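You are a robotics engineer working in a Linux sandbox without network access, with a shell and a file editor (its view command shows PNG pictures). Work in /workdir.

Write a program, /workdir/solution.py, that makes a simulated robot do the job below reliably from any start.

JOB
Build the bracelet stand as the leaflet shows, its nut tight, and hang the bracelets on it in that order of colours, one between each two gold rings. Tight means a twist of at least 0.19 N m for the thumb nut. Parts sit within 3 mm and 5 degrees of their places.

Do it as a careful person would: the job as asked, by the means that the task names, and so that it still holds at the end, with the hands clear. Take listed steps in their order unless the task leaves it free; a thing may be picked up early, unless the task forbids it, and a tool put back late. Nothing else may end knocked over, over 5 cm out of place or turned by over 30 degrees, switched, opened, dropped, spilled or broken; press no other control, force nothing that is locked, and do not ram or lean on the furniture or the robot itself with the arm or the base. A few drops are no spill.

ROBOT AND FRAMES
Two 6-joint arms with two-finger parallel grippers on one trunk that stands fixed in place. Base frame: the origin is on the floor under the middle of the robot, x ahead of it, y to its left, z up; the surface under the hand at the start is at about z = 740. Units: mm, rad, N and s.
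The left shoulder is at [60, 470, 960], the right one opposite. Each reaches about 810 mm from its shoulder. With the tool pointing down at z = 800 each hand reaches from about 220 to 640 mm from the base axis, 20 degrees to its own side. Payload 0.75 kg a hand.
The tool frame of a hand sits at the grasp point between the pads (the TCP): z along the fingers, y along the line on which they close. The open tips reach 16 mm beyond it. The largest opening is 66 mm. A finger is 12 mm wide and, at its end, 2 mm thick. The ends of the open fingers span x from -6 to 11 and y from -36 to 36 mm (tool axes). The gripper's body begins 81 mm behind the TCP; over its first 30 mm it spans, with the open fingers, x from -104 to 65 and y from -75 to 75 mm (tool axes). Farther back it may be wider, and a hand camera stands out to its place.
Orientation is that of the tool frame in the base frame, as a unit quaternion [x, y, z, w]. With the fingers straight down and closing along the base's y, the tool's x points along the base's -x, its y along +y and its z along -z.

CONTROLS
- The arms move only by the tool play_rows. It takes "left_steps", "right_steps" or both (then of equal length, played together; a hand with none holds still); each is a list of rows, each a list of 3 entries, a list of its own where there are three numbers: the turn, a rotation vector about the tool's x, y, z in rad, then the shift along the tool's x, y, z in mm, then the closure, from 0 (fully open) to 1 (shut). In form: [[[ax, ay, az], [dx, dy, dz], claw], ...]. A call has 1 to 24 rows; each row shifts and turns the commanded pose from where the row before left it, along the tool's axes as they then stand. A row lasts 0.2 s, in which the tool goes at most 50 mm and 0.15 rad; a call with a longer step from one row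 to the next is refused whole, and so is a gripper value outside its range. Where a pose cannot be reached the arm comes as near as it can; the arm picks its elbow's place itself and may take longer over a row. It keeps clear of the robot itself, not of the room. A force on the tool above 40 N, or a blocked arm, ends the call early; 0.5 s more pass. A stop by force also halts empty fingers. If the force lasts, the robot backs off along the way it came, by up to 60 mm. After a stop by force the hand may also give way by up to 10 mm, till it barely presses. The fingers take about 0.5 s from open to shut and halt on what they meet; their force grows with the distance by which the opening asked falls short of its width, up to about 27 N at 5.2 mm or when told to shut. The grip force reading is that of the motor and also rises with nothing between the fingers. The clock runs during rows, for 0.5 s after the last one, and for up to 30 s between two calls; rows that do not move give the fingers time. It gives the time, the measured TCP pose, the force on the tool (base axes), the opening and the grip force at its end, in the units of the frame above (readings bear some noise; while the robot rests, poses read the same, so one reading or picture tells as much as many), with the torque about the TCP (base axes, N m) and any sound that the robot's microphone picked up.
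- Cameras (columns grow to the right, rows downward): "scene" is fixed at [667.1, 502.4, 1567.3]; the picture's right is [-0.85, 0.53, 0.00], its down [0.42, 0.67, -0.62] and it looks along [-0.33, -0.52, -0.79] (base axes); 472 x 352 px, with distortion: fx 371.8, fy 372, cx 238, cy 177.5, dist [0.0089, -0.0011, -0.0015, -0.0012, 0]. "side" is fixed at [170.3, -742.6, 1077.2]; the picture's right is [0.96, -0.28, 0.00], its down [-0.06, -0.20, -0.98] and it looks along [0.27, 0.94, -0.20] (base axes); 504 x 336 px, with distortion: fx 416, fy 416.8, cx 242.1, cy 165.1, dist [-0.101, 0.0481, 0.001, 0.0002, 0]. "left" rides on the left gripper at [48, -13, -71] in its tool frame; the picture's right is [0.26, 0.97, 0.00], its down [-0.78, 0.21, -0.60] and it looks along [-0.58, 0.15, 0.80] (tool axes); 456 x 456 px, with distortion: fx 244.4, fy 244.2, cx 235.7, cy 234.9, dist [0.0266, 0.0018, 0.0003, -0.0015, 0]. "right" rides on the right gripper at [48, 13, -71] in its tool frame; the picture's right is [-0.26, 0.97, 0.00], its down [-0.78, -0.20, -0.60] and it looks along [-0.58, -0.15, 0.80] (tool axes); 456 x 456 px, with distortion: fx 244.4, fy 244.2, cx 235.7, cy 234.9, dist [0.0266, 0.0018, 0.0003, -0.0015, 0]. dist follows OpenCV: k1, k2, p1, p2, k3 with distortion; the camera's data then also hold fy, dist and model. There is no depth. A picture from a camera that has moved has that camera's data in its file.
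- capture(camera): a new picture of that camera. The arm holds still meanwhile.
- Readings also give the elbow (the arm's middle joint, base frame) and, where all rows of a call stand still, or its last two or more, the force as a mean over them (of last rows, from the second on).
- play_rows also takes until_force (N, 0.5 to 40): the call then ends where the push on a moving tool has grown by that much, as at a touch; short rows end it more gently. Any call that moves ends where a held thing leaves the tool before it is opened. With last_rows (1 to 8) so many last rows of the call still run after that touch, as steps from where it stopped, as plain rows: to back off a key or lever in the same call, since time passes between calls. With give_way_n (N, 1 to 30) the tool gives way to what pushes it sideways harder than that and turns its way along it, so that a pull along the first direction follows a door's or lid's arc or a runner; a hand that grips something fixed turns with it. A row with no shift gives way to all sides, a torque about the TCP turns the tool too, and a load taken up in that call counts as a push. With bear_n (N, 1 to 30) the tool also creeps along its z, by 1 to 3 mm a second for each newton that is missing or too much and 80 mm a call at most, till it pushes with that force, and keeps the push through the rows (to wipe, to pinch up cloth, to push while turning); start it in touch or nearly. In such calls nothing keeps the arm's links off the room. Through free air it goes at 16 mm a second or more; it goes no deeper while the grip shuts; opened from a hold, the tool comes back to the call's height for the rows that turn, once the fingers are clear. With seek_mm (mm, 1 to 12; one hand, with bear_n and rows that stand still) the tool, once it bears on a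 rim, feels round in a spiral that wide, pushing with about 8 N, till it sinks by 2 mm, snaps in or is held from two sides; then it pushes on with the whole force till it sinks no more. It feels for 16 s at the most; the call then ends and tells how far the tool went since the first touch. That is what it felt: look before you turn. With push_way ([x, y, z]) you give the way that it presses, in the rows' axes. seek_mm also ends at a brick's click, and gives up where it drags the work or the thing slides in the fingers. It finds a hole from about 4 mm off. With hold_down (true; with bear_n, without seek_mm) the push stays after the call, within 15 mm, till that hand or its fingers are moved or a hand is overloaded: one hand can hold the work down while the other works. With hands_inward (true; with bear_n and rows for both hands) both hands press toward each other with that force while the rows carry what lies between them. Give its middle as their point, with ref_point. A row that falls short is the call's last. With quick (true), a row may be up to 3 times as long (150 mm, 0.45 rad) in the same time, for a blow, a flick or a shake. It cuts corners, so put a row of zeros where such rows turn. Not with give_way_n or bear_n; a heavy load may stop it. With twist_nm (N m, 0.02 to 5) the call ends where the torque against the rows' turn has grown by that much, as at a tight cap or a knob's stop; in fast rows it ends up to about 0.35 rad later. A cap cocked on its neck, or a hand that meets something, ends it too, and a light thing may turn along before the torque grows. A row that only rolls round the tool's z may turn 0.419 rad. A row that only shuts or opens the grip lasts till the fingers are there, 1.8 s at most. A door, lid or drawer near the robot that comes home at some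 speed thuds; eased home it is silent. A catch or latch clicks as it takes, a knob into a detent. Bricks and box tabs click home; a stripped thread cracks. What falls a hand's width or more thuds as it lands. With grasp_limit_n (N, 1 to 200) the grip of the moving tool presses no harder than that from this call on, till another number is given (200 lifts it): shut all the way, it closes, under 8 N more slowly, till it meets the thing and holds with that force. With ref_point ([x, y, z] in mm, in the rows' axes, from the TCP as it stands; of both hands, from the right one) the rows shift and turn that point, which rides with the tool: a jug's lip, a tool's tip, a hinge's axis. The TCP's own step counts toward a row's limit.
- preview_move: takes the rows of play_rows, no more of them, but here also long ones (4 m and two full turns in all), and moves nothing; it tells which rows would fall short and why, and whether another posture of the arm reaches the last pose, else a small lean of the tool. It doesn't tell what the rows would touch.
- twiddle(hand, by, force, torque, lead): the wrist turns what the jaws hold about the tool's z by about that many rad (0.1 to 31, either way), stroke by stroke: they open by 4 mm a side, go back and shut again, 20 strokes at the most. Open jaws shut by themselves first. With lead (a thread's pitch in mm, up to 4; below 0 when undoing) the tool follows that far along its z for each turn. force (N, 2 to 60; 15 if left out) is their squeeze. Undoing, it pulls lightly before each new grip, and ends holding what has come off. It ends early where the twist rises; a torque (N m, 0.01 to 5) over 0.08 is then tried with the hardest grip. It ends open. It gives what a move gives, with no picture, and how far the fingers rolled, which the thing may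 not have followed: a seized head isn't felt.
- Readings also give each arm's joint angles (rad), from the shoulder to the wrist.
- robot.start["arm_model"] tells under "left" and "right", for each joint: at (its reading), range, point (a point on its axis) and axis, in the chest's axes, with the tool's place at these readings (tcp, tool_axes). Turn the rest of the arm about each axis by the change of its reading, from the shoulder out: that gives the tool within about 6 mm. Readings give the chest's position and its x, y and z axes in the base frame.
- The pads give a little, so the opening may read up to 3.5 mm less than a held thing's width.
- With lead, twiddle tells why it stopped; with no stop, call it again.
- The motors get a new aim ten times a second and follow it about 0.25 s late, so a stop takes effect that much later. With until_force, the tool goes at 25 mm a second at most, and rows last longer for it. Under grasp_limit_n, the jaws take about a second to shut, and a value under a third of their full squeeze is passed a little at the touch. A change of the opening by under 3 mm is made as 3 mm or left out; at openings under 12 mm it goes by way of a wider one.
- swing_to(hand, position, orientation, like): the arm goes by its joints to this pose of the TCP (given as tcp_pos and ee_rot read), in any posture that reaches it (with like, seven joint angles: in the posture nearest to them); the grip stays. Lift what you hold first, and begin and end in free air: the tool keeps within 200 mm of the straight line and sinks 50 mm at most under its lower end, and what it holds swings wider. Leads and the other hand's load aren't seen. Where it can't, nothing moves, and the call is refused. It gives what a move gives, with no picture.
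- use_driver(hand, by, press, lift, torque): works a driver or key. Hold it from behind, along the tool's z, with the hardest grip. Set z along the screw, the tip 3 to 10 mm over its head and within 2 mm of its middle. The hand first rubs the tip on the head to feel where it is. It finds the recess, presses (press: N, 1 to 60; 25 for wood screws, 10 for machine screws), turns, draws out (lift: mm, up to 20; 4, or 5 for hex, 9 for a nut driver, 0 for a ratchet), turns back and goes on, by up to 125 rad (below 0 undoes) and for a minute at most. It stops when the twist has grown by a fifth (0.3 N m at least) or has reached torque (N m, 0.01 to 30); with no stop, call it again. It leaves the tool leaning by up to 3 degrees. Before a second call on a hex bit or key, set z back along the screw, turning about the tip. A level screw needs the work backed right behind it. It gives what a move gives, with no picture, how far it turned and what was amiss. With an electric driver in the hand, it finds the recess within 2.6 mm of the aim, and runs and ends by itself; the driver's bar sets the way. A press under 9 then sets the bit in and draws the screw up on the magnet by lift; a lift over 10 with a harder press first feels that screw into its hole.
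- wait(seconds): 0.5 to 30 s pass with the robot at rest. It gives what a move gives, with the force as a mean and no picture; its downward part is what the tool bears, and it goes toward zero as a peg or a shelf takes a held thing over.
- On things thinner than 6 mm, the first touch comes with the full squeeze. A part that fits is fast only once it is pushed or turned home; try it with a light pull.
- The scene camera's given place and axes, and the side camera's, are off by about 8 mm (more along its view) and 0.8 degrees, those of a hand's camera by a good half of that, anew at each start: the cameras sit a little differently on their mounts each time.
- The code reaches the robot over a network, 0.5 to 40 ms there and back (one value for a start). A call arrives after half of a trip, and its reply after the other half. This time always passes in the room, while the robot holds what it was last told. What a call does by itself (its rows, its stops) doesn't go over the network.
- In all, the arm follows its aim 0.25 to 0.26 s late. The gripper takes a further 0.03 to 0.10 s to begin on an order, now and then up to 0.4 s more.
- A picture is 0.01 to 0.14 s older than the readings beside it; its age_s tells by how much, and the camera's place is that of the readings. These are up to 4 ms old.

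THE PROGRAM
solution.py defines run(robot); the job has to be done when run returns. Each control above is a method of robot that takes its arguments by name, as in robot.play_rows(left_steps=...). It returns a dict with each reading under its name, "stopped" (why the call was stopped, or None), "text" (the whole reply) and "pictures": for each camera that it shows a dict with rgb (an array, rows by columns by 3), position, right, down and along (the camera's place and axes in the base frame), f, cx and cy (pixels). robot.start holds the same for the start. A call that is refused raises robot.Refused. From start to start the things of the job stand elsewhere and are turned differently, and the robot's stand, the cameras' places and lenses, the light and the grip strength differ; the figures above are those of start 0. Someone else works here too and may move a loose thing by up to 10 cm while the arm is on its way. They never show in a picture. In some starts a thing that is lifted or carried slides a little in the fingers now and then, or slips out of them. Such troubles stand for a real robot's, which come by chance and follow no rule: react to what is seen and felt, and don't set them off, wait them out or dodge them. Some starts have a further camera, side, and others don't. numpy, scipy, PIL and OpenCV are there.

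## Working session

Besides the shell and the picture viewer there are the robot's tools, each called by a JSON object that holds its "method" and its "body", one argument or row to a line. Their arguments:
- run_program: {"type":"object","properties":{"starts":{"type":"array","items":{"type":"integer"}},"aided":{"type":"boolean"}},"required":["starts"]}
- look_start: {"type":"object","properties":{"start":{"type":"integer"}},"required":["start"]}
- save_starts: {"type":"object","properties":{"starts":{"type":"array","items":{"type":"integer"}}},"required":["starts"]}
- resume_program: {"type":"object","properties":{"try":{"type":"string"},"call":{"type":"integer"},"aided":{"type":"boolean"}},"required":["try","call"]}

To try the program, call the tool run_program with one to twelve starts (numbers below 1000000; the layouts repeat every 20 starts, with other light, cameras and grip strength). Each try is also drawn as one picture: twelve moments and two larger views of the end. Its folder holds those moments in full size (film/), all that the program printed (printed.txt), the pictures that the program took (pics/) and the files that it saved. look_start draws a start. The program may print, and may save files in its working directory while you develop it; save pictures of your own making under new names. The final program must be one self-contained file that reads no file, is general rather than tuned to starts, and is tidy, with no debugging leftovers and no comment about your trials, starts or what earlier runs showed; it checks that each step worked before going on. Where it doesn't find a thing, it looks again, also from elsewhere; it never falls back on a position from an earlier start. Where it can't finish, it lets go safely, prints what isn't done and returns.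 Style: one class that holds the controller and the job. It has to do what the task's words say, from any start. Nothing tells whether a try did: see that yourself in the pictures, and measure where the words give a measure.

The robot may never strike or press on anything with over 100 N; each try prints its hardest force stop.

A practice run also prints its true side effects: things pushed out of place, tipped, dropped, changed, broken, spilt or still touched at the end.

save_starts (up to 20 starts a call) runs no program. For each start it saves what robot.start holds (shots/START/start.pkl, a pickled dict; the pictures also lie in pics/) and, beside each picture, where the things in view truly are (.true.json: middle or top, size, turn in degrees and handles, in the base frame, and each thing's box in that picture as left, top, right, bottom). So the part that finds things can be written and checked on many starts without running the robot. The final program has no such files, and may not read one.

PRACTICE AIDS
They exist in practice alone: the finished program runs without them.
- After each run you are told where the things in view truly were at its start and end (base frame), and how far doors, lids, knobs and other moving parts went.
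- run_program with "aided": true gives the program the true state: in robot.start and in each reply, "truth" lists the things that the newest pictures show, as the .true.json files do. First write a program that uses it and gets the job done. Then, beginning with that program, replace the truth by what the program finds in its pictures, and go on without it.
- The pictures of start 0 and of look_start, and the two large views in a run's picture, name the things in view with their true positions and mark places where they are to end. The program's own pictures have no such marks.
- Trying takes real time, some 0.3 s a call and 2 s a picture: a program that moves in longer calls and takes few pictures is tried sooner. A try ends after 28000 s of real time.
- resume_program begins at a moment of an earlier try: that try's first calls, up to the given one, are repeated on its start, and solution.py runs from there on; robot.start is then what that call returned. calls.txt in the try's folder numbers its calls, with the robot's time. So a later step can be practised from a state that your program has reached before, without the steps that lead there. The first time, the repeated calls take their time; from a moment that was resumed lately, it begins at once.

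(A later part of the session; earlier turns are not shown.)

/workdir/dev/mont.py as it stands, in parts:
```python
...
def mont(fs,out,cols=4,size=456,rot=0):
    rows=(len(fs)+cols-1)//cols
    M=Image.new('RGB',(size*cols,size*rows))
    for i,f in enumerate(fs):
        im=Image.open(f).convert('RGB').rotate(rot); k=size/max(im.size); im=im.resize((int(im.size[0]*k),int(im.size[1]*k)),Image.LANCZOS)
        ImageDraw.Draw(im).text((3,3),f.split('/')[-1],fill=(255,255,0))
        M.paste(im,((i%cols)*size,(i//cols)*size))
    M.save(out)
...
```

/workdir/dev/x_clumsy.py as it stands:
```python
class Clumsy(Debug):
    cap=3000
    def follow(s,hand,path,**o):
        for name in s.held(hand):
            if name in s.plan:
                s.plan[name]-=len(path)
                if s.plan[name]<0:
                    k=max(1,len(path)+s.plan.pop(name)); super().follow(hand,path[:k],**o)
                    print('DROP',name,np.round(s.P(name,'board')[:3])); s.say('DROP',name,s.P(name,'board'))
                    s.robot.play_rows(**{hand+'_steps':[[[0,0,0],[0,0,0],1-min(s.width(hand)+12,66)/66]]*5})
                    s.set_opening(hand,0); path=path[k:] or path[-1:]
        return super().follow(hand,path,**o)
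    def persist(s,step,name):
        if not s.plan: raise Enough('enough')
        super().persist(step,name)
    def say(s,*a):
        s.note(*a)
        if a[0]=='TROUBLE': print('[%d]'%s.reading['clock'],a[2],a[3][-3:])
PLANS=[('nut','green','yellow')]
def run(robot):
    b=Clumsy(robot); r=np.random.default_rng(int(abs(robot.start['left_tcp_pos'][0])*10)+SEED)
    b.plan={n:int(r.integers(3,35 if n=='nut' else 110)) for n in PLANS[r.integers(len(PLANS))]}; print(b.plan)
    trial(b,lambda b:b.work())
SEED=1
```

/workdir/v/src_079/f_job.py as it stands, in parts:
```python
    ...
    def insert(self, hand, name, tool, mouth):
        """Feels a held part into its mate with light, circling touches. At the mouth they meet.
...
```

```bash
cd /workdir && sed -n 325,580p src/c_core.py
```

```text
        return found

    # ------------------------------------------------------------ moving

    def play(self, hand, rows, **options):
        """Plays rows, keeps count of the arm's aim, and checks that all went well."""
        before = self.read_joints(hand)
        try:
            self.reading = self.robot.play_rows(**{hand + '_steps': rows}, **options)
        except self.robot.Refused as refusal:
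            raise RuntimeError(str(refusal)) from refusal
        kept = 0.95 * np.exp(-norm(self.read_joints(hand) - before) / 0.5)
        self.fade(hand + ' sway', kept, None, SWAY)
        self.loosen(hand + ' zero', SWAY * (1 - kept ** 2) * 0.02)
        for name, seat in self.seats.items():
            self.fade(name, 0.8, *seat)
        for rotation, shift, _ in rows:
            self.aim[hand] = self.aim[hand] @ motion(shift + rotation)
        stopped = self.reading['stopped']
        if stopped:
            self.aim[hand] = self.read_pose(hand)
        elif 'out of reach' in self.reading['text'] or 'leant on' in self.reading['text']:
            q, stopped = self.read_joints(hand), 'the arm could not follow'
            self.aim[hand] = chain(hand, q - self.lag_at(hand, q, 0))[0]
        self.check_grips()
        if stopped:
            raise RuntimeError(stopped)

    def check_grips(self):
        """Notices a part that has slipped out of the fingers."""
        for hand in HANDS:
            for name in self.held(hand):
                if self.width(hand) < 3:
                    self.attach(name, 'board')
                    raise lost(name, 'has slipped out of the fingers')

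    def shake_up(self, hand):
        """Allows for the joints' giving way under a push."""
        self.loosen(hand + ' sway', STRAIN)

    def lag_terms(self, hand, q, way):
        torque = weight_torques(hand, q)
        return np.c_[np.ones(6), torque, -way, -way * abs(torque)]

    def lag_at(self, hand, q, way):
        """How far the joints rest from their aims after turning one way (1) or the other (-1)."""
        return (self.lag_terms(hand, q, way * np.ones(6)) * self.lag[hand]).sum(1)

    def follow(self, hand, path, free=True, **options):
        """Leads an arm along a path of true joint angles, aiming past the joints' sag and play.

        After a move in free air, it learns from where the arm came to rest."""
        q = start = self.read_joints(hand)
        aimed, way = joint_angles(hand, self.aim[hand]), np.zeros(6)
        if aimed is not None:
            steady, back = self.lag_at(hand, q, 0), self.lag_at(hand, q, -1)
            way = np.clip((steady + aimed - q) / (back - steady), -1, 1)
        rows, closure, aim = [], 1 - self.opening[hand] / WIDEST, self.aim[hand]
        for true in path:
            last, q = q, true - self.joint_error(hand, true)
            way = np.clip(way + (q - last) / 0.0015, -1, 1)
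            goal = chain(hand, q - self.lag_at(hand, q, way))[0]
            step = between(aim, goal)
            for left in range(int(max(norm(step[:3]) / 48, norm(step[3:]) / 0.145)) + 1, 0, -1):
                step = between(aim, goal) / left
                rows.append([step[3:].round(4).tolist(), step[:3].round(1).tolist(), closure])
                aim = aim @ motion(rows[-1][1] + rows[-1][0])
        rows += [[[0, 0, 0], [0, 0, 0], closure]] * 2
        for first in range(0, len(rows), 24):
            self.play(hand, rows[first:first + 24], **options)
        error = self.read_joints(hand) - q
        if free and abs(error).max() < 0.06:
            self.learn_lag(hand, q, way, error, norm(q - start))
        if self.touching[hand] or not free:
            self.shake_up(hand)
        self.touching[hand] = not free

    def learn_lag(self, hand, q, way, error, distance):
        """Refines the lag of each joint that has turned far enough to take up its play.

        The tool's aim scatters a little, which turns the joints of a straight arm a lot."""
        doubt, slid = self.lag_doubt[hand], abs(way) == 1
        doubt[::4, ::4] += np.eye(6) * (0.003 ** 2 * min(distance, 1) + 0.0004 ** 2)
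        rows = block_diag(*self.lag_terms(hand, q, way))[slid]
        levers = np.linalg.solve(screws(hand, q), adjoint(chain(hand, q)[0]))[slid]
        noise = levers @ spread(0.6, 0.25) @ levers.T + np.eye(len(rows)) * 0.002 ** 2
        gain = doubt @ rows.T @ np.linalg.inv(rows @ doubt @ rows.T + noise)
        self.lag[hand] += (gain @ error[slid]).reshape(6, 4)
        doubt -= gain @ rows @ doubt

    @staticmethod
    def eased(steps):
        """Shares of a way that start and end gently, none more than 1 / steps from the last."""
        count = int(np.ceil(steps * 1.3)) + 1
        speed = np.minimum(np.sin(np.pi * (np.arange(count) + 0.5) / count), 0.6)
        return np.cumsum(speed) / speed.sum()

    def trace(self, hand, tools, **options):
        """Moves the tool through poses that lie close together, one to a row."""
        path = [self.joints(hand)]
        for start, goal in zip([self.where(hand)] + tools, tools):
            parts = int(abs(reaching(hand, goal) - path[-1]).max() / 0.3) + 1
            path += [reaching(hand, start @ motion(between(start, goal) * (k + 1) / parts))
                     for k in range(parts)]
        if abs(np.diff(path, axis=0)).max() > 1:
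            raise RuntimeError('a joint is at its limit')
        self.follow(hand, path[1:], **options)

    def move(self, hand, *goals, step=10., **options):
        """Moves the tool on straight lines through poses."""
        tools = []
        for start, goal in zip((self.where(hand),) + goals, goals):
            way = between(start, goal)
            tools += [start @ motion(way * share)
                      for share in self.eased(max(norm(way[:3]), 250 * norm(way[3:])) / step)]
        self.trace(hand, tools, **options)

    def set_opening(self, hand, opening):
        self.opening[hand] = min(opening, WIDEST)
        self.play(hand, [[[0, 0, 0], [0, 0, 0], 1 - self.opening[hand] / WIDEST]] * 3)

    def obstacles(self, hand, but=(), postures=(None,)):
        """The solids that an arm and its load have to keep clear of, with the other arm as it
        stands or in the given postures. The leaflets are behind the board and every loose part."""
        other = OTHER[hand]
        placed = [(thing, self.where(name), 0) for name, thing in self.shapes.items()
                  if self.parent[name] not in HANDS and name not in but]
        for q in postures:
            parts = self.arm(other, q)
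            placed += [(thing, at, 3) for thing, at in parts]
            placed += [(self.shapes[name], parts[2][1] @ self.value[name], 0)
                       for name in self.held(other) if name not in but]
        depths = [self.value[name][0, 3] for name in self.shapes if self.parent[name] == 'board']
        placed.append((LEAFLETS, self.site @ pose((max(depths + [170]) + 25, 0, 0)), 0))
        return gather(placed + [(SURROUNDINGS, self.site, 0), (TRUNK, np.eye(4), 0)])

    def gaps(self, hand, q, solids, opening=None):
        """How far each finger, the palm and the forearm keep from the solids, at the angles q."""
        return np.array([gap(apply(at, thing.points), solids)
                         for thing, at in self.arm(hand, q, opening)])

    def room(self, hand, q, solids):
        """How far an arm at the joint angles q and its load keep from the solids."""
        rooms = list(self.gaps(hand, q, solids))
        for name in self.held(hand):
            at = chain(hand, q)[0] @ self.value[name]
            rooms.append(gap(apply(at, self.shapes[name].points), solids))
        return min(rooms)

    def margins(self, hand, q, solids, wary):
        """The room of an arm. If wary, also how low and how well over the table its load keeps, in
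        case it slips."""
        margins = [self.room(hand, q, solids)]
        for name in self.held(hand) if wary else ():
            x, _, z = (inverse(self.site) @ chain(hand, q)[0] @ self.value[name])[:3, 3]
            margins += [x + 150, 350 - z]
        return np.array(margins)

    def route(self, nodes, margins, least):
        """The shortest way in joint space from the first posture to the second, by way of others,
        on which the function margins gives nothing below least. Near its ends it may be tighter."""
        at_ends = [margins(q) for q in nodes[:2]]
        lengths = norm((np.array(nodes)[:, None] - nodes) * JOINT_LEVERS, axis=2)
        costs, checked = lengths + 60, set()

        def clear(a, b):
            for share in self.random.permutation(np.linspace(0, 1, int(lengths[a, b] / 18) + 2)):
                needed = least
                for end, far in ((a, share), (b, 1 - share)):
                    if end < 2:
                        needed = np.minimum(needed, at_ends[end] - 2 + 0.1 * lengths[a, b] * far)
                if np.any(margins(nodes[a] + share * (nodes[b] - nodes[a])) < needed):
                    return False
            return True

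        while True:
            previous = dijkstra(costs, indices=1, return_predecessors=True)[1]
            if previous[0] < 0:
                return None
            legs = [(0, previous[0])]
            while legs[-1][1] != 1:
                legs.append((legs[-1][1], previous[legs[-1][1]]))
            blocked = next((leg for leg in legs if leg not in checked and not clear(*leg)), None)
            if blocked is None:
                return [nodes[a] + share * (nodes[b] - nodes[a]) for a, b in legs
                        for share in self.eased(lengths[a, b] / 38)]
            checked.update(legs[:legs.index(blocked)])
            costs[blocked] = costs[blocked[::-1]] = np.inf

    def travel(self, hand, goal):
        """Takes the tool to a pose through free air, round what is in the way."""
        solids, ends, side = self.obstacles(hand), (self.where(hand), goal), SIDE[hand]
        nodes = [self.joints(hand), reaching(hand, goal)]
        stops = [raised(behind(end, back), up) for end in ends
                 for back, up in ((50, 0), (0, 50), (70, 70), (160, 40), (60, 160), (160, 160))]
        stops += [pose((x, y * side, z), tool_axes(-20 * side, 35)) for x, y, z in
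                  ((330, 330, 1080), (350, 160, 1090), (480, 280, 1080), (300, 200, 950))]
        stops += [self.site @ pose((-50, 230 * side, z), tool_axes(-yaw * side, pitch))
                  for z, yaw, pitch in ((170, 20, 35), (270, 20, 70), (270, 60, 60))]
        for least, wary in ((16, True), (14, True), (14, False), (10, False), (6, False)):
            margins = partial(self.margins, hand, solids=solids, wary=wary)
            postures = (joint_angles(hand, stop) for stop in stops)
            nodes += [q for q in postures if q is not None and self.room(hand, q, solids) > least]
            free = [q for q in nodes[2:] if margins(q).min() > least]
            path = self.route(nodes[:2] + free, margins, least)
            if path:
                self.follow(hand, path)
                return
            stops = [end @ motion(self.random.normal(size=6) * (size, size, size, .2, .2, .2))
                     for end in ends for size in np.linspace(20, 120, 20)]
        raise RuntimeError('there is no free way')

    def park(self, hand):
        rest = pose((300, 340 * SIDE[hand], 1060), tool_axes(-20 * SIDE[hand], 25))
        if norm(between(self.where(hand), rest)) > 20:
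            self.travel(hand, rest)

    def viewpoint(self, hand, target, heading, dip, distance, but=(), others=()):
        """A free tool pose from which the hand's camera sees the target points, if there is one.

        The line of sight should run toward heading and down by dip, in degrees. The other hand may
        go on to the poses others, of which the first is the one to be watched."""
        other, mount = OTHER[hand], self.value[hand + ' camera']
        postures = [joint_angles(other, tool) for tool in others] + [self.joints(other)]
        solids = self.obstacles(hand, postures=postures)
        screen = [(thing, self.where(name), -1.) for name, thing in self.shapes.items()
                  if name not in but]
        screen += [(thing, at, 0) for thing, at in self.arm(other, postures[0])[2:]]
        picture, centre = self.robot.start['pictures'][hand], np.mean(target, axis=0)
        options = product((0, -12, 12, -25, 25, -45, 45), (0, 10, -10, 22), (1, 1.2, 1.45, 1.8),
                          (8, 16, 24, 46, 58), (0, -20, 20))
        for dh, dd, far, off, sideways in sorted(options, key=lambda o: (
                abs(o[0]) + abs(o[1]) + 50 * o[2] + abs(o[4]) / 2 + abs(o[3] - 16) / 8)):
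            sight = tool_axes(heading + dh, 90 - dip - dd)
            axes = sight @ turn(-sideways * DEG, 0, 0) @ turn(0, off * DEG, 0)
            eye = centre - sight[:, 2] * distance * far
            tool = pose(eye - axes @ mount[:3, 3], axes)
            q = joint_angles(hand, tool)
            if (q is None or q[4] < 0.25 or spare_angle(q) < 0.04
                    or stretch(hand, tool) > EASY_STRETCH
                    or not in_view(picture, apply(inverse(tool @ mount), target), 15).all()):
                continue
            fingers = [(thing, at, 4) for thing, at in self.arm(hand, q)[:2]]
            blocked = hidden(eye, target, gather(screen + fingers)).any()
            if not blocked and self.room(hand, q, solids) > 18:
                return tool
        return None

    def view(self, hand, *sight, **options):
        """Takes a hand to a viewpoint. Tells whether there is one."""
        if not self.held(hand) and self.opening[hand] < WIDEST:
            self.set_opening(hand, WIDEST)
        tool = self.viewpoint(hand, *sight, **options)
        if tool is not None:
            self.travel(hand, tool)
        return tool is not None
```

```bash
cd /workdir && cat src/e_hands.py; cat dev/mont.py
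```

```text
    # ------------------------------------------------------------ choosing how to hold

    def merit(self, hand, tools, opening, solids):
        """Rates tool poses by the room and the reach that they leave. Below 5 it gets tight."""
        postures = [joint_angles(hand, tool) for tool in tools]
        if any(q is None for q in postures) or abs(np.diff(postures, axis=0)).max(initial=0) > 3:
            return -np.inf
        worst = 16.
        for tool, q in zip(tools, postures):
            worst = min(worst, 606 - stretch(hand, tool), 2 + 80 * spare_angle(q),
                        *self.gaps(hand, q, solids, opening) * (2.2, 2.2, 1, 1))
            if worst < -2:
                return -np.inf
        slant = np.arccos(-tools[0][2, 2]) / DEG
        awkward = abs(slant - 55) / 15 + abs(postures[0][3:] - EASY_WRIST).sum() / 3
        return worst + 2 * min(worst - 5, 0) - awkward

    def best_turn(self, hand, name, tool, width):
        """How a part held with the tool so is best turned on its course: the merit and the turn."""
        base, solids = self.where(ONTO[name]), self.obstacles(hand, but=(name,), postures=())
        if name in BAYS and abs(tool[1, 2]) > 0.5:
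            return -np.inf, None

        def rate(turned):
            tools = [base @ at @ turned @ tool for at in COURSES[name]]
            return self.merit(hand, tools + [behind(tools[-1], 45)], width + 10, solids)

        return max(((rate(turned), turned) for turned in SYMMETRIES[name]), key=itemgetter(0))

    def best_taking(self, name, at, prospects, lift=45, postures=(), leans=(0,)):
        """The best way to take a part that is at a pose: its merit, the hand and the hold.

        The prospects give each hand's and hold's merit for what comes after. The other arm counts
        only in the postures given. If the tool leans sideways, the part turns as the fingers shut.
        After several mishaps, chance has a say, so that other holds get their turn."""
        best = (-np.inf, None, None)
        for (hand, after), angle in product(prospects.items(), leans):
            solids = self.obstacles(hand, but=(name,), postures=postures)
            lean = pose(PINCH, turn(angle * DEG, 0, 0)) @ pose(-PINCH)
            for (way, prospect), symmetry in product(zip(HOLDS[name], after), SYMMETRIES[name]):
                cost = way.cost + abs(angle) / 4 + 4 * len(self.troubles[1:]) * self.random.random()
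                if max(prospect, 16 - DETOUR) - cost > best[0]:
                    tool = at @ symmetry @ way.tool @ lean
                    tools = [tool, behind(tool, 26), behind(tool, 55), raised(tool, lift)]
                    merit = self.merit(hand, tools, way.opening, solids)
                    merit = max(min(merit, prospect) + merit / 10, merit - DETOUR) - cost
                    if merit > best[0] and self.merit(hand, [tool], way.width, solids) > -np.inf:
                        best = merit, hand, SimpleNamespace(tool=inverse(at) @ tool, lean=lean,
                                                            width=way.width, opening=way.opening)
        return best

    def prospects(self, name, hands=HANDS):
        """For each hand, how well each hold suits a part's course."""
        return {hand: [self.best_turn(hand, name, way.tool, way.width)[0] for way in HOLDS[name]]
                for hand in hands}

    # ------------------------------------------------------------ taking and placing

    def tool_for(self, name, at):
        """The tool pose that brings a held part to a pose."""
        return at @ inverse(self.value[name])

    def course_tool(self, name, turned, planned, at):
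        """The tool pose for a pose on a part's course, as long as it is held about as planned."""
        if norm(between(planned, self.value[name])[3:]) > 22 * DEG:
            raise RuntimeError(f'the {name} has turned in the fingers')
        return self.tool_for(name, self.where(ONTO[name]) @ at @ turned)

    def offset(self, name, at):
        """How far a part's origin is from that of a pose on its course."""
        return self.relative(name, ONTO[name])[0][:3, 3] - at[:3, 3]

    def progress(self, name):
        """The number of the next pose on a part's course, once it is on its mate; else 0."""
        course = COURSES[name][:-1] if name in BAYS else COURSES[name]
        mouth = 2 if name in BAYS else MOUTHS[name][0]
        aside = 12 if name in BAYS else 4 if self.parent[name] in HANDS else 8
        along = unit(course[1][:3, 3] - course[0][:3, 3])
        beyond = self.offset(name, course[mouth])
        if beyond @ along < ENTERED[name] or norm(np.cross(beyond, along)) > aside:
            return 0
        return sum(self.offset(name, at) @ along > 0 for at in course[:-1])

    def watch(self, name, slack=0.5, hands=HANDS):
        """Looks at a part with each hand. If they can see its place, it has to be there."""
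        seen = [self.look(hand, name, slack=slack)[name] for hand in hands]
        if False in seen and True not in seen:
            raise lost(name)

    def close_in(self, hand, name, goal, within=1.5):
        """Corrects by sight till the tool is at the pose that the function goal gives. After a few
        tries it settles for less."""
        for more in (0, 0, 0, 1.5, 2, 3):
            self.look(hand, name)
            if norm(between(self.where(hand), goal())[:3]) < within + more:
                return
            self.move(hand, goal(), step=3)

    def take(self, hand, name, way):
        """Brings the fingers round a part, shuts them and checks that they hold it."""
        def ready(distance=0):
            return behind(self.where(name) @ way.tool, distance)

        self.set_opening(hand, way.opening)
        self.travel(hand, ready(55))
        for distance in (26, 0):
            self.watch(name, 3 if distance else 1, [hand])
            solids = self.obstacles(hand, but=(name,))
            if self.merit(hand, [ready(), ready(26)], way.opening, solids) < -25:
                raise RuntimeError(f'there is no room to take the {name}')
            self.move(hand, ready(distance + 24), ready(distance), step=8 if distance else 5)
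        self.close_in(hand, name, ready)
        self.set_opening(hand, 0)
        if not way.width - 5 < self.width(hand) < way.width + 2:
            raise RuntimeError(f'the fingers missed the {name}')
        self.shake_up(hand)
        self.touching[hand] = True
        self.attach(name, hand)
        self.value[name] = way.lean @ self.value[name]
        self.loosen(name, spread(1, 160 / SHAPES[name].size))
        self.look(hand, name)

    def release(self, hand, name, onto):
        self.attach(name, onto)
        self.set_opening(hand, self.width(hand) + 20)
        self.shake_up(hand)
        self.loosen(name, spread(1, 120 / SHAPES[name].size))

    def withdraw(self, hand):
        """Draws a hand back along its fingers, as far as the joints allow."""
        goals = [behind(self.where(hand), distance) for distance in (45, 35, 25, 15)]
        within = (goal for goal in goals if joint_angles(hand, goal) is not None)
        self.move(hand, next(within, goals[-1]), step=8)

    def pick_up(self, name):
        """Takes a part from where it lies. In a tight spot the hand lifts less, or also leans."""
        at = self.relative(name, 'board')[0]
        if name in GOLDEN and at[2, 3] < 12 and at[2, 2] > 0.7:
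            self.inspect(name)
        prospects, options = self.prospects(name), []
        for lift, leans in ((45, [0]), (12, [0]), (12, [10, -10, 20, -20])):
            lift = 0.1 if self.progress(name) else lift
            best = self.best_taking(name, self.where(name), prospects, lift, leans=leans)
            options.append((*best, lift))
            if best[0] > -DETOUR:
                break
        merit, hand, way, lift = max(options, key=itemgetter(0))
        if merit == -np.inf:
            raise RuntimeError(f'the {name} lies where no hand can take it')
        self.say('PICK', name, hand, round(merit, 1), (self.where(name) @ way.tool)[:3, 2] * 10, self.P(name, 'board'))
        self.park(OTHER[hand])
        self.take(hand, name, way)
        self.move(hand, raised(self.where(hand), lift), step=5)
        self.look(hand, name, slack=3)

    def hand_over(self, name):
        """Passes a part to the other hand, holding it out so that it can be taken well."""
        giver, taker = self.parent[name], OTHER[self.parent[name]]
        side, prospects, offers = SIDE[giver], self.prospects(name, [taker]), []
        place = self.site[0, 3] - 65, 45 * side, self.site[2, 3] + 288
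        for roll, yaw, pitch in product((0, 90, -90, 45, -45, 160), (90, 45), (65, 90, 35)):
            tool = pose(place, tool_axes(-yaw * side, pitch, roll * side))
            q = joint_angles(giver, tool)
            if q is not None and spare_angle(q) > 0.1:
                merit = self.best_taking(name, tool @ self.value[name], prospects, 0, [q])[0]
                offers.append((merit, tool))
                if merit > 4:
                    break
        self.park(taker)
        self.travel(giver, max(offers, key=itemgetter(0))[1])
        self.look(giver, name, slack=3)
        merit, _, way = self.best_taking(name, self.where(name), prospects, 0, [self.joints(giver)])
        if way is None:
            raise RuntimeError(f'the {name} cannot be handed over')
        self.say('OVER', name, round(merit, 1), len(offers), (self.where(name) @ way.tool)[:3, 2] * 10)
        self.take(taker, name, way)
        self.set_opening(giver, self.width(giver) + 20)
        self.withdraw(giver)
        self.park(giver)
        self.look(taker, name, slack=3)

    def flattest(self, name):
        """The flattest stance of a held part in which the fingers come from above."""
        stances = [pose(axes=tool_axes(0, pitch) @ self.value[name][:3, :3])
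                   for pitch in range(-40, 41)]
        return min(stances, key=lambda at: np.ptp(apply(at, SHAPES[name].points)[:, 2]))

    def free_places(self, name, stances, solids):
        """Random poses of a part on the board, in one of the stances, well clear of the solids."""
        board, points = self.where('board'), SHAPES[name].points
        for x, y, yaw in self.random.uniform(-1, 1, (6000, 3)) * (120, 270, 180):
            at = pose((x, y, 0)) @ spun(yaw) @ self.random.choice(stances)
            at = board @ raised(at, -apply(at, points)[:, 2].min())
            if gap(apply(raised(at, 17), points), solids) > 16:
                yield at

    def put_down(self, name, stances):
        """Lays a part down in one of the stances, where it can best be taken again for its course.
        Tells whether there is such a place."""
        hand, prospects, board = self.parent[name], self.prospects(name), self.where('board')
        solids, options = self.obstacles(hand, but=(name,), postures=()), []
        for at in self.free_places(name, stances, solids):
            tool = self.tool_for(name, raised(at, 2.5))
            tools = [tool, raised(tool, 30), behind(tool, 45)]
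            if self.merit(hand, tools, self.width(hand) + 20, solids) > 2:
                options.append((self.best_taking(name, at, prospects)[0], inverse(board) @ at))
                if options[-1][0] > 7 - len(options) / 8 or len(options) > 150:
                    break
        if not options:
            return False
        rest = max(options, key=itemgetter(0))[1]
        self.say('PUT', name, max(options, key=itemgetter(0))[0], rest[:3, 3])
        self.travel(hand, self.tool_for(name, board @ raised(rest, 30)))
        for height in (8, 0):
            self.look(hand, name)
            goal = self.tool_for(name, self.where('board') @ raised(rest, height))
            self.move(hand, goal, step=4, free=height > 0)
        self.release(hand, name, 'board')
        self.withdraw(hand)
        self.look(hand, name, slack=3)
        return True

    def fetch(self, name):
        """Gets a part into a hand that can bring it to its place.

        Gives that hand, and a function that tells the tool's pose for a pose on the course."""
        for least in (3, -4, -8, -8):
            if self.parent[name] not in HANDS:
                self.pick_up(name)
            hand = self.parent[name]
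            if self.progress(name):
                now = self.relative(name, ONTO[name])[0]
                angles = [norm(between(spin, now)[3:]) for spin in SYMMETRIES[name]]
                merit, turned = np.inf, SYMMETRIES[name][np.argmin(angles)]
            else:
                tool = inverse(self.value[name])
                merit, turned = self.best_turn(hand, name, tool, self.width(hand))
            self.say('TURN', name, hand, round(merit, 1), 'width', self.width(hand))
            if merit > least:
                return hand, partial(self.course_tool, name, turned, self.value[name])
            if name not in GOLDEN or not self.put_down(name, SYMMETRIES[name]):
                self.hand_over(name)
        raise RuntimeError(f'no hand can bring the {name} to its place')
import sys,glob
from PIL import Image, ImageDraw
def mont(fs,out,cols=4,size=456,rot=0):
    rows=(len(fs)+cols-1)//cols
    M=Image.new('RGB',(size*cols,size*rows))
    for i,f in enumerate(fs):
        im=Image.open(f).convert('RGB').rotate(rot); k=size/max(im.size); im=im.resize((int(im.size[0]*k),int(im.size[1]*k)),Image.LANCZOS)
        ImageDraw.Draw(im).text((3,3),f.split('/')[-1],fill=(255,255,0))
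        M.paste(im,((i%cols)*size,(i//cols)*size))
    M.save(out)
if __name__=='__main__':
    fs=[f for f in sorted(glob.glob(sys.argv[1])) if '000_' not in f]
    a,b=int(sys.argv[2]),int(sys.argv[3])
    mont(fs[a:b],'/workdir/v/a.png',int(sys.argv[4]) if len(sys.argv)>4 else 4,int(sys.argv[5]) if len(sys.argv)>5 else 456)
```

```bash
cd /workdir && awk '{ if (NR>1 && $2-p>9) print prev " -> " $0; p=$2; prev=$0 }' runs/080_start405/calls.txt | head -60; grep -v "capture$\|play_rows$" runs/080_start405/calls.txt | head; ls runs/080_start405/pics/*.png | wc -l; ls dev
```

```text
211 283.8 s capture -> 212 314.0 s play_rows
213 314.1 s capture -> 214 341.0 s play_rows
215 341.0 s capture -> 216 368.3 s play_rows
218 372.7 s play_rows -> 219 388.5 s play_rows
219 388.5 s play_rows -> 220 403.2 s play_rows
220 403.2 s play_rows -> 221 417.3 s play_rows
221 417.3 s play_rows -> 222 444.1 s play_rows
224 448.8 s play_rows -> 225 463.9 s play_rows
225 463.9 s play_rows -> 226 476.9 s play_rows
226 476.9 s play_rows -> 227 493.5 s play_rows
227 493.5 s play_rows -> 228 520.6 s play_rows
230 524.8 s play_rows -> 231 538.3 s play_rows
231 538.3 s play_rows -> 232 551.7 s play_rows
232 551.7 s play_rows -> 233 567.1 s play_rows
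233 567.1 s play_rows -> 234 595.6 s play_rows
236 599.5 s play_rows -> 237 613.2 s play_rows
237 613.2 s play_rows -> 238 628.0 s play_rows
238 628.0 s play_rows -> 239 642.3 s play_rows
239 642.3 s play_rows -> 240 670.9 s play_rows
257 703.0 s capture -> 258 734.3 s play_rows
655 1406.5 s play_rows -> 656 1415.6 s play_rows
449
at3.pkl
b.sh
bands.py
bands2.py
bev.py
cal.py
carry.py
core.py
debug.py
drops.py
dry.py
dsum.py
e1.py
e2.py
e3.py
e4.py
ed.py
f1.py
f2.py
f3.py
fg.py
fg2.py
fg3.py
final.py
fit0.py
fv.py
g1.py
g2.py
g3.py
g4.py
gl.py
gs.py
hs.py
hs2.py
hs3.py
hs4.py
hs5.py
hs6.py
hunt.py
kin.py
lagfit.py
lg.sh
me.py
mont.py
oor.py
ph.py
pk.py
pk2.py
pm.py
prep.py
pv.py
rounds.py
rp.py
rp2.py
rp3.py
rp4.py
rp5.py
rp6.py
rp7.py
rp8.py
rp9.py
t1.py
t10.py
t11.py
t12.py
t13.py
t14.py
t15.py
t16.py
t17.py
t18.py
t19.py
t2.py
t3.py
t4.py
t5.py
t6.py
t7.py
t8.py
t9.py
vis0.py
x2.py
x_all.py
x_bar.py
x_br.py
x_cap.py
x_clumsy.py
x_drop.py
x_full.py
x_go.py
x_lg.py
x_nut.py
x_post.py
x_prev.py
x_pt.py
x_r.py
x_res.py
x_roll.py
x_sl.py
x_st.py
x_sv.py
x_tight.py
x_tq.py
xlib.py
zones.py
zoom.py
```

```bash
cd /workdir && sed -n 95,262p runs/080_start405/calls.txt | awk '{printf "%s:%s%s ", $1,$2,substr($4,1,1)}'; echo; ls runs/080_start405/pics/*.png | xargs -n1 basename | sed 's/.png//' | awk -F_ '$1>95 && $1<262' | tr '\n' ' '; echo; cat dev/debug.py | head -120; cat dev/x_full.py dev/x_res.py
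```

```text
95:167.6c 96:167.7c 97:169.8p 98:169.8c 99:170.0c 100:172.0p 101:172.0c 102:172.2c 103:175.8p 104:175.8c 105:176.0c 106:179.2p 107:179.3c 108:179.4c 109:181.6p 110:181.6c 111:181.8c 112:186.4p 113:186.4c 114:186.6c 115:188.6p 116:188.6c 117:188.8c 118:190.4p 119:190.4c 120:190.5c 121:195.2p 122:195.2c 123:195.3c 124:197.4p 125:197.4c 126:197.5c 127:199.4p 128:199.4c 129:199.5c 130:204.2p 131:204.2c 132:204.3c 133:206.1p 134:206.2c 135:206.3c 136:207.9p 137:207.9c 138:208.0c 139:212.7p 140:212.7c 141:212.8c 142:214.9p 143:214.9c 144:215.1c 145:216.9p 146:216.9c 147:217.0c 148:221.7p 149:221.7c 150:221.8c 151:223.9p 152:223.9c 153:224.0c 154:225.6p 155:225.6c 156:225.8c 157:227.8p 158:227.9c 159:228.0c 160:229.8p 161:229.8c 162:229.9c 163:234.6p 164:234.6c 165:234.7c 166:236.8p 167:236.8c 168:236.9c 169:238.7p 170:238.8c 171:238.9c 172:240.8p 173:240.8c 174:240.9c 175:242.7p 176:242.8c 177:242.9c 178:247.5p 179:247.5c 180:247.7c 181:249.5p 182:249.5c 183:249.7c 184:251.3p 185:251.3c 186:251.4c 187:256.1p 188:256.1c 189:256.2c 190:258.3p 191:258.3c 192:258.4c 193:260.3p 194:260.3c 195:260.4c 196:265.1p 197:265.1c 198:265.2c 199:267.1p 200:267.1c 201:267.2c 202:268.8p 203:268.9c 204:269.0c 205:273.6p 206:273.6c 207:273.7c 208:275.0p 209:280.6p 210:283.8p 211:283.8c 212:314.0p 213:314.1c 214:341.0p 215:341.0c 216:368.3p 217:368.3c 218:372.7p 219:388.5p 220:403.2p 221:417.3p 222:444.1p 223:444.1c 224:448.8p 225:463.9p 226:476.9p 227:493.5p 228:520.6p 229:520.6c 230:524.8p 231:538.3p 232:551.7p 233:567.1p 234:595.6p 235:595.6c 236:599.5p 237:613.2p 238:628.0p 239:642.3p 240:670.9p 241:674.7p 242:674.7c 243:676.9p 244:682.7p 245:684.2p 246:684.2c 247:687.4p 248:687.4c 249:690.4p 250:690.4c 251:691.9p 252:691.9c 253:693.4p 254:696.1p 255:701.8p 256:702.9p 257:703.0c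 258:734.3p 259:734.3c 260:737.1p 261:737.1c 262:739.0p 
099_left 100_right 102_left 103_right 105_left 106_right 109_left 110_right 112_left 113_right 115_left 116_right 119_left 120_right 122_left 123_right 125_left 126_right 129_left 130_right 132_left 133_right 135_left 136_right 138_left 139_right 142_left 143_right 145_left 146_right 148_left 149_right 152_left 153_right 155_left 156_right 158_left 159_right 161_left 162_right 165_left 166_right 168_left 169_right 171_left 172_right 174_left 175_right 177_left 179_right 181_left 182_right 184_left 185_right 187_left 188_right 190_left 191_right 194_left 195_right 197_left 198_right 200_left 201_right 203_left 204_right 206_left 207_right 210_left 211_right 213_left 214_right 216_left 217_right 219_left 220_right 222_left 223_right 226_left 227_right 229_left 230_right 232_left 233_right 235_left 236_right 241_left 244_left 247_left 250_left 259_left 

# ---- development only
import zlib, pickle, time, traceback, os
T0=time.time()
np.set_printoptions(linewidth=200,suppress=True,precision=1)
def overlay(b,picture,fits):
    im=picture['rgb'].copy(); im=cv2.resize(im,None,fx=2,fy=2,interpolation=cv2.INTER_CUBIC); y=14
    for name,fit in fits:
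        if name!='fingers' and name in b.shapes:
            at=b.relative(name,picture['camera'])[0]
            P=b.visible_contour(picture,name,at)[0]
            for u in project(picture,apply(at,P))*2+.5: cv2.circle(im,(int(round(u[0])),int(round(u[1]))),1,(0,255,0) if fit and fit.share>.42 else (255,0,0),-1)
        if fit: cv2.putText(im,'%s %.2f n%d s%.0f'%(name,fit.share,fit.count,getattr(fit,'surprise',0)),(4,y),0,.55,(255,255,0),1); y+=18
    return im
class Enough(BaseException): pass
class Counted:
    def __init__(s,robot): s.r=robot; s.start=robot.start; s.calls=0; s.Refused=robot.Refused
    def __getattr__(s,n):
        def f(**k):
            s.calls+=1; return getattr(s.r,n)(**k)
        return f
def resume(robot,path):
    st=pickle.load(open(os.path.dirname(path)+'/start.pkl','rb')); d=pickle.loads(zlib.decompress(open(path,'rb').read())); b=object.__new__(Debug); b.__dict__.update(d)
    b.shapes={n:SHAPES[n] for n in d['names']}; b.fits=[]; b.pic=None; b.moves=[]; b.t0=time.process_time()
    b.robot=Counted(robot); b.robot.start=st; b.robot.calls=d['calls']
    print('resumed at',d['calls'],b.reading['clock'],robot.start.get('clock')); return b
class Debug(StandBuilder):
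    loud=False; cap=3500; real=9000
    def mark(s,name):
        s.flush(); s.calls=s.robot.calls; s.say('MARK',name,'call',s.calls); open(name+'.mark','wb').write(zlib.compress(s.state()))
        if not os.path.exists('start.pkl'): pickle.dump(s.robot.start,open('start.pkl','wb'))
    def __init__(s,robot):
        if hasattr(robot,'Refused'): robot=Counted(robot)
        s.n=0; s.fits=[]; s.pic=None; s.truth={}; s.moves=[]; s.t0=time.process_time(); s.keep=True
        super().__init__(robot)
        for o in robot.start.get('truth',[]): s.truth[o['name']]=o
    def say(s,*a):
        s.note(*a)
        if s.loud or a[0] in ('LOST','TROUBLE'): print('[%6.1f]'%s.reading['clock'],*a)
    def note(s,*a): print('[%6.1f]'%s.reading['clock'],*a,file=open('log.txt','a'))
    def note_fit(s,picture,name,fit): s.fits.append((name,fit))
    def state(s): return pickle.dumps({k:v for k,v in s.__dict__.items() if k not in('robot','fits','pic','moves','shapes','reading','picture')}|{'troubles':[],'names':list(s.shapes),'reading':{k:v for k,v in s.reading.items() if k!='pictures'}})
    def flush(s):
        if s.pic is not None:
            cv2.imwrite('o%03d.jpg'%s.n,overlay(s,s.pic,s.fits)[...,::-1],[cv2.IMWRITE_JPEG_QUALITY,60])
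            s.note('  pic',s.n,s.pic['camera'][:5],' '.join('%s:%.2f/%d/%.0f,%.0f'%(n,f.share,f.count,getattr(f,'surprise',0),getattr(f,'surprise2',0)) for n,f in s.fits if f))
        s.pic=None; s.fits=[]
    def capture(s,camera):
        if s.reading['clock']>s.cap or time.time()-T0>s.real: raise Enough('cap')
        s.flush(); r=s.robot.capture(camera=camera); s.n+=1
        s.pic=dict(r['pictures'][camera],camera=camera+' camera'); s.truths=r.get('truth') or []
        for o in s.truths: s.truth[o['name']]=o
        if s.keep: pickle.dump((dict(s.pic,rgb=cv2.imencode('.jpg',s.pic['rgb'],[cv2.IMWRITE_JPEG_QUALITY,97,cv2.IMWRITE_JPEG_SAMPLING_FACTOR,cv2.IMWRITE_JPEG_SAMPLING_FACTOR_444])[1]),zlib.compress(s.state(),1),s.truths),open('p%03d.pkl'%s.n,'wb'))
        return s.pic
    def look(s,hand,*a,**k):
        r=super().look(hand,*a,**k); s.flush(); return r
    def play(s,hand,rows,**o):
        s.flush()
        try: super().play(hand,rows,**o)
        finally:
            t=s.reading['text']
            for line in t.split('\n'):
                if not line.startswith(('left_','right_','clock','chest','stops so far','left joints allow','right joints allow')): s.say('  TEXT',line)
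    def follow(s,hand,path,**o):
        g=path[-1]-s.joint_error(hand,path[-1]); super().follow(hand,path,**o); q=s.read_joints(hand); e=q-g; d=chain(hand,q)[0][:3,3]-chain(hand,q-e)[0][:3,3]
        s.moves.append((hand,q,e,o)); s.note('  move',hand[0],len(path),s.where(hand)[:3,3].round(),'e',(e*1000).round(),d,'F',s.reading[hand+'_force']); return e
    def learn_lag(s,hand,q,way,error,distance):
        pickle.dump((hand,q,way,error,distance,s.lag_at(hand,q,way)),open('lags.pkl','ab')); super().learn_lag(hand,q,way,error,distance)
    def P(s,n,base): return np.round(between(np.eye(4),s.relative(n,base)[0])/[1,1,1,DEG,DEG,DEG],2).tolist()
    def skew(s,n):
        a=s.relative(n,'bar')[0][:3,1]; a=a*np.sign(a[1]); return [round(float(-a[0]/DEG),1),round(float(a[2]/DEG),1)]
    def T(s,n=None):
        T=s.reading.get('truth') or getattr(s,'truths',[])
        if not T: return ''
        if n:
            o=min((o for o in T if o['name']=='bead bracelet'),key=lambda o:norm(o['centre']-s.where(n)[:3,3]),default={}); return 'true',o.get('centre'),o.get('yaw'),o.get('tilt'),s.truth.get('velvet bar',{}).get('yaw')
        return 'true',[s.truth.get(n,{}).get('yaw') for n in('thumb nut','velvet bar','square post','marble foot')]
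    def cheat(s):
        B=np.array(s.truth['bracelet board']['centre']); s.add('board',pose((B[0],B[1],752)),spread((3,3,1),(.1,.1,.5)),None,SHAPES['board'])
        for n,p in ON_BOARD.items(): s.add(n,pose(p),spread((1,1,.2),(.3,.3,1)),'board',SHAPES[n])
        for n,t in (('sleeve','square sleeve'),('nut','thumb nut')):
            o=s.truth[t]; s.add(n,inverse(s.where('board'))@pose(o['centre'],turn(0,0,o['yaw']*DEG)),spread((2,2,.5),(1,1,3)),'board',SHAPES[n])
        for n,y in zip(('blue','red','green','yellow','purple','orange'),SLOTS): s.add(n,y,spread((1.5,1,1),(3,8,2)),'board',SHAPES[n])
    def doubt(s,n,base): r=s.relative(n,base)[1]; return r@s.covariance@r.T
    def show(s,*names,base='board'):
        for n in names: s.say(n,'in',base,np.round(between(np.eye(4),s.relative(n,base)[0])/[1,1,1,DEG,DEG,DEG],2).tolist(),'sd',np.round(np.sqrt(np.diag(s.doubt(n,base)))/[1,1,1,DEG,DEG,DEG],2).tolist())
def restore(path,cls=None):
    pic,state,truth=pickle.load(open(path,'rb')); pic['rgb']=cv2.imdecode(pic['rgb'],1); d=pickle.loads(zlib.decompress(state)); b=object.__new__(cls or Debug); b.__dict__.update(d)
    b.shapes={n:SHAPES[n] for n in d['names']}; b.fits=[]; b.pic=None; b.truths=truth
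    return b,pic

def begin(robot):
    b=Debug(robot)
    for h in HANDS: b.find_fingers(dict(robot.start['pictures'][h],camera=h+' camera'))
    b.capture('scene'); b.pic=None
    b.cheat(); return b
def trial(b,job):
    try: job(b)
    except Enough as e: print('enough',e)
    except Exception as e: print('FAILED',repr(e),[f.name+':'+str(f.lineno) for f in traceback.extract_tb(e.__traceback__)])
    b.flush(); pickle.dump(b.moves,open('moves.pkl','wb')); print('cpu',time.process_time()-b.t0)
def survey(b):
    B=b.where('board')
    for h in HANDS: b.look(h)
    for h in HANDS:
        b.view(h,apply(B,[(20,100*SIDE[h],20)]),-35*SIDE[h],55,290)
        b.view(h,apply(B,[(60,30*SIDE[h],20)]),-45*SIDE[h],35,220)
        b.park(h)
def resume_snap(robot,path):
    calls=int([l for l in open(os.path.dirname(path)+'/calls.txt') if 'capture' in l][int(path[-7:-4])-1].split()[0])
    b,pic=restore(path); b.moves=[]; b.t0=time.process_time(); b.robot=Counted(robot); b.robot.start=pickle.load(open(os.path.dirname(path)+'/start.pkl','rb')); b.robot.calls=calls
    print('resumed at',calls,b.reading['clock'],robot.start.get('clock')); return b
def run(robot): trial(Debug(robot),lambda b:b.work())
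import sys
src=open('/workdir/dev/x_clumsy.py').read()
run,mark,name,step=sys.argv[1:5]
src=src[:src.index('def run(')]+f'''def run(robot):
    b=resume(robot,'/workdir/runs/{run}/{mark}.mark'); b.__class__=Clumsy; b.plan={{}}
    def again(name,first=[1]):
        if first: first.pop(); raise lost(name)
        b.{step}(name)
    trial(b,lambda b:Debug.persist(b,again,'{name}'))
'''
open('/workdir/solution.py','w').write(open('/workdir/dev/core.py').read()+src)
```

```bash
cd /workdir && python - <<'E'
import sys; sys.path.insert(0,'dev')
from mont import mont
d='runs/080_start405/pics/'
mont([d+f+'.png' for f in '109_left 110_right 112_left 113_right 206_left 207_right 210_left 211_right 216_left 217_right 235_left 241_left'.split()],'v/a.png',4,400)
E
ls runs/080_start405/film
```

```text
00_0s.png
01_51s.png
02_98s.png
03_168s.png
04_265s.png
05_417s.png
06_734s.png
07_962s.png
08_1199s.png
09_1487s.png
10_1745s.png
11_2100s.png
```

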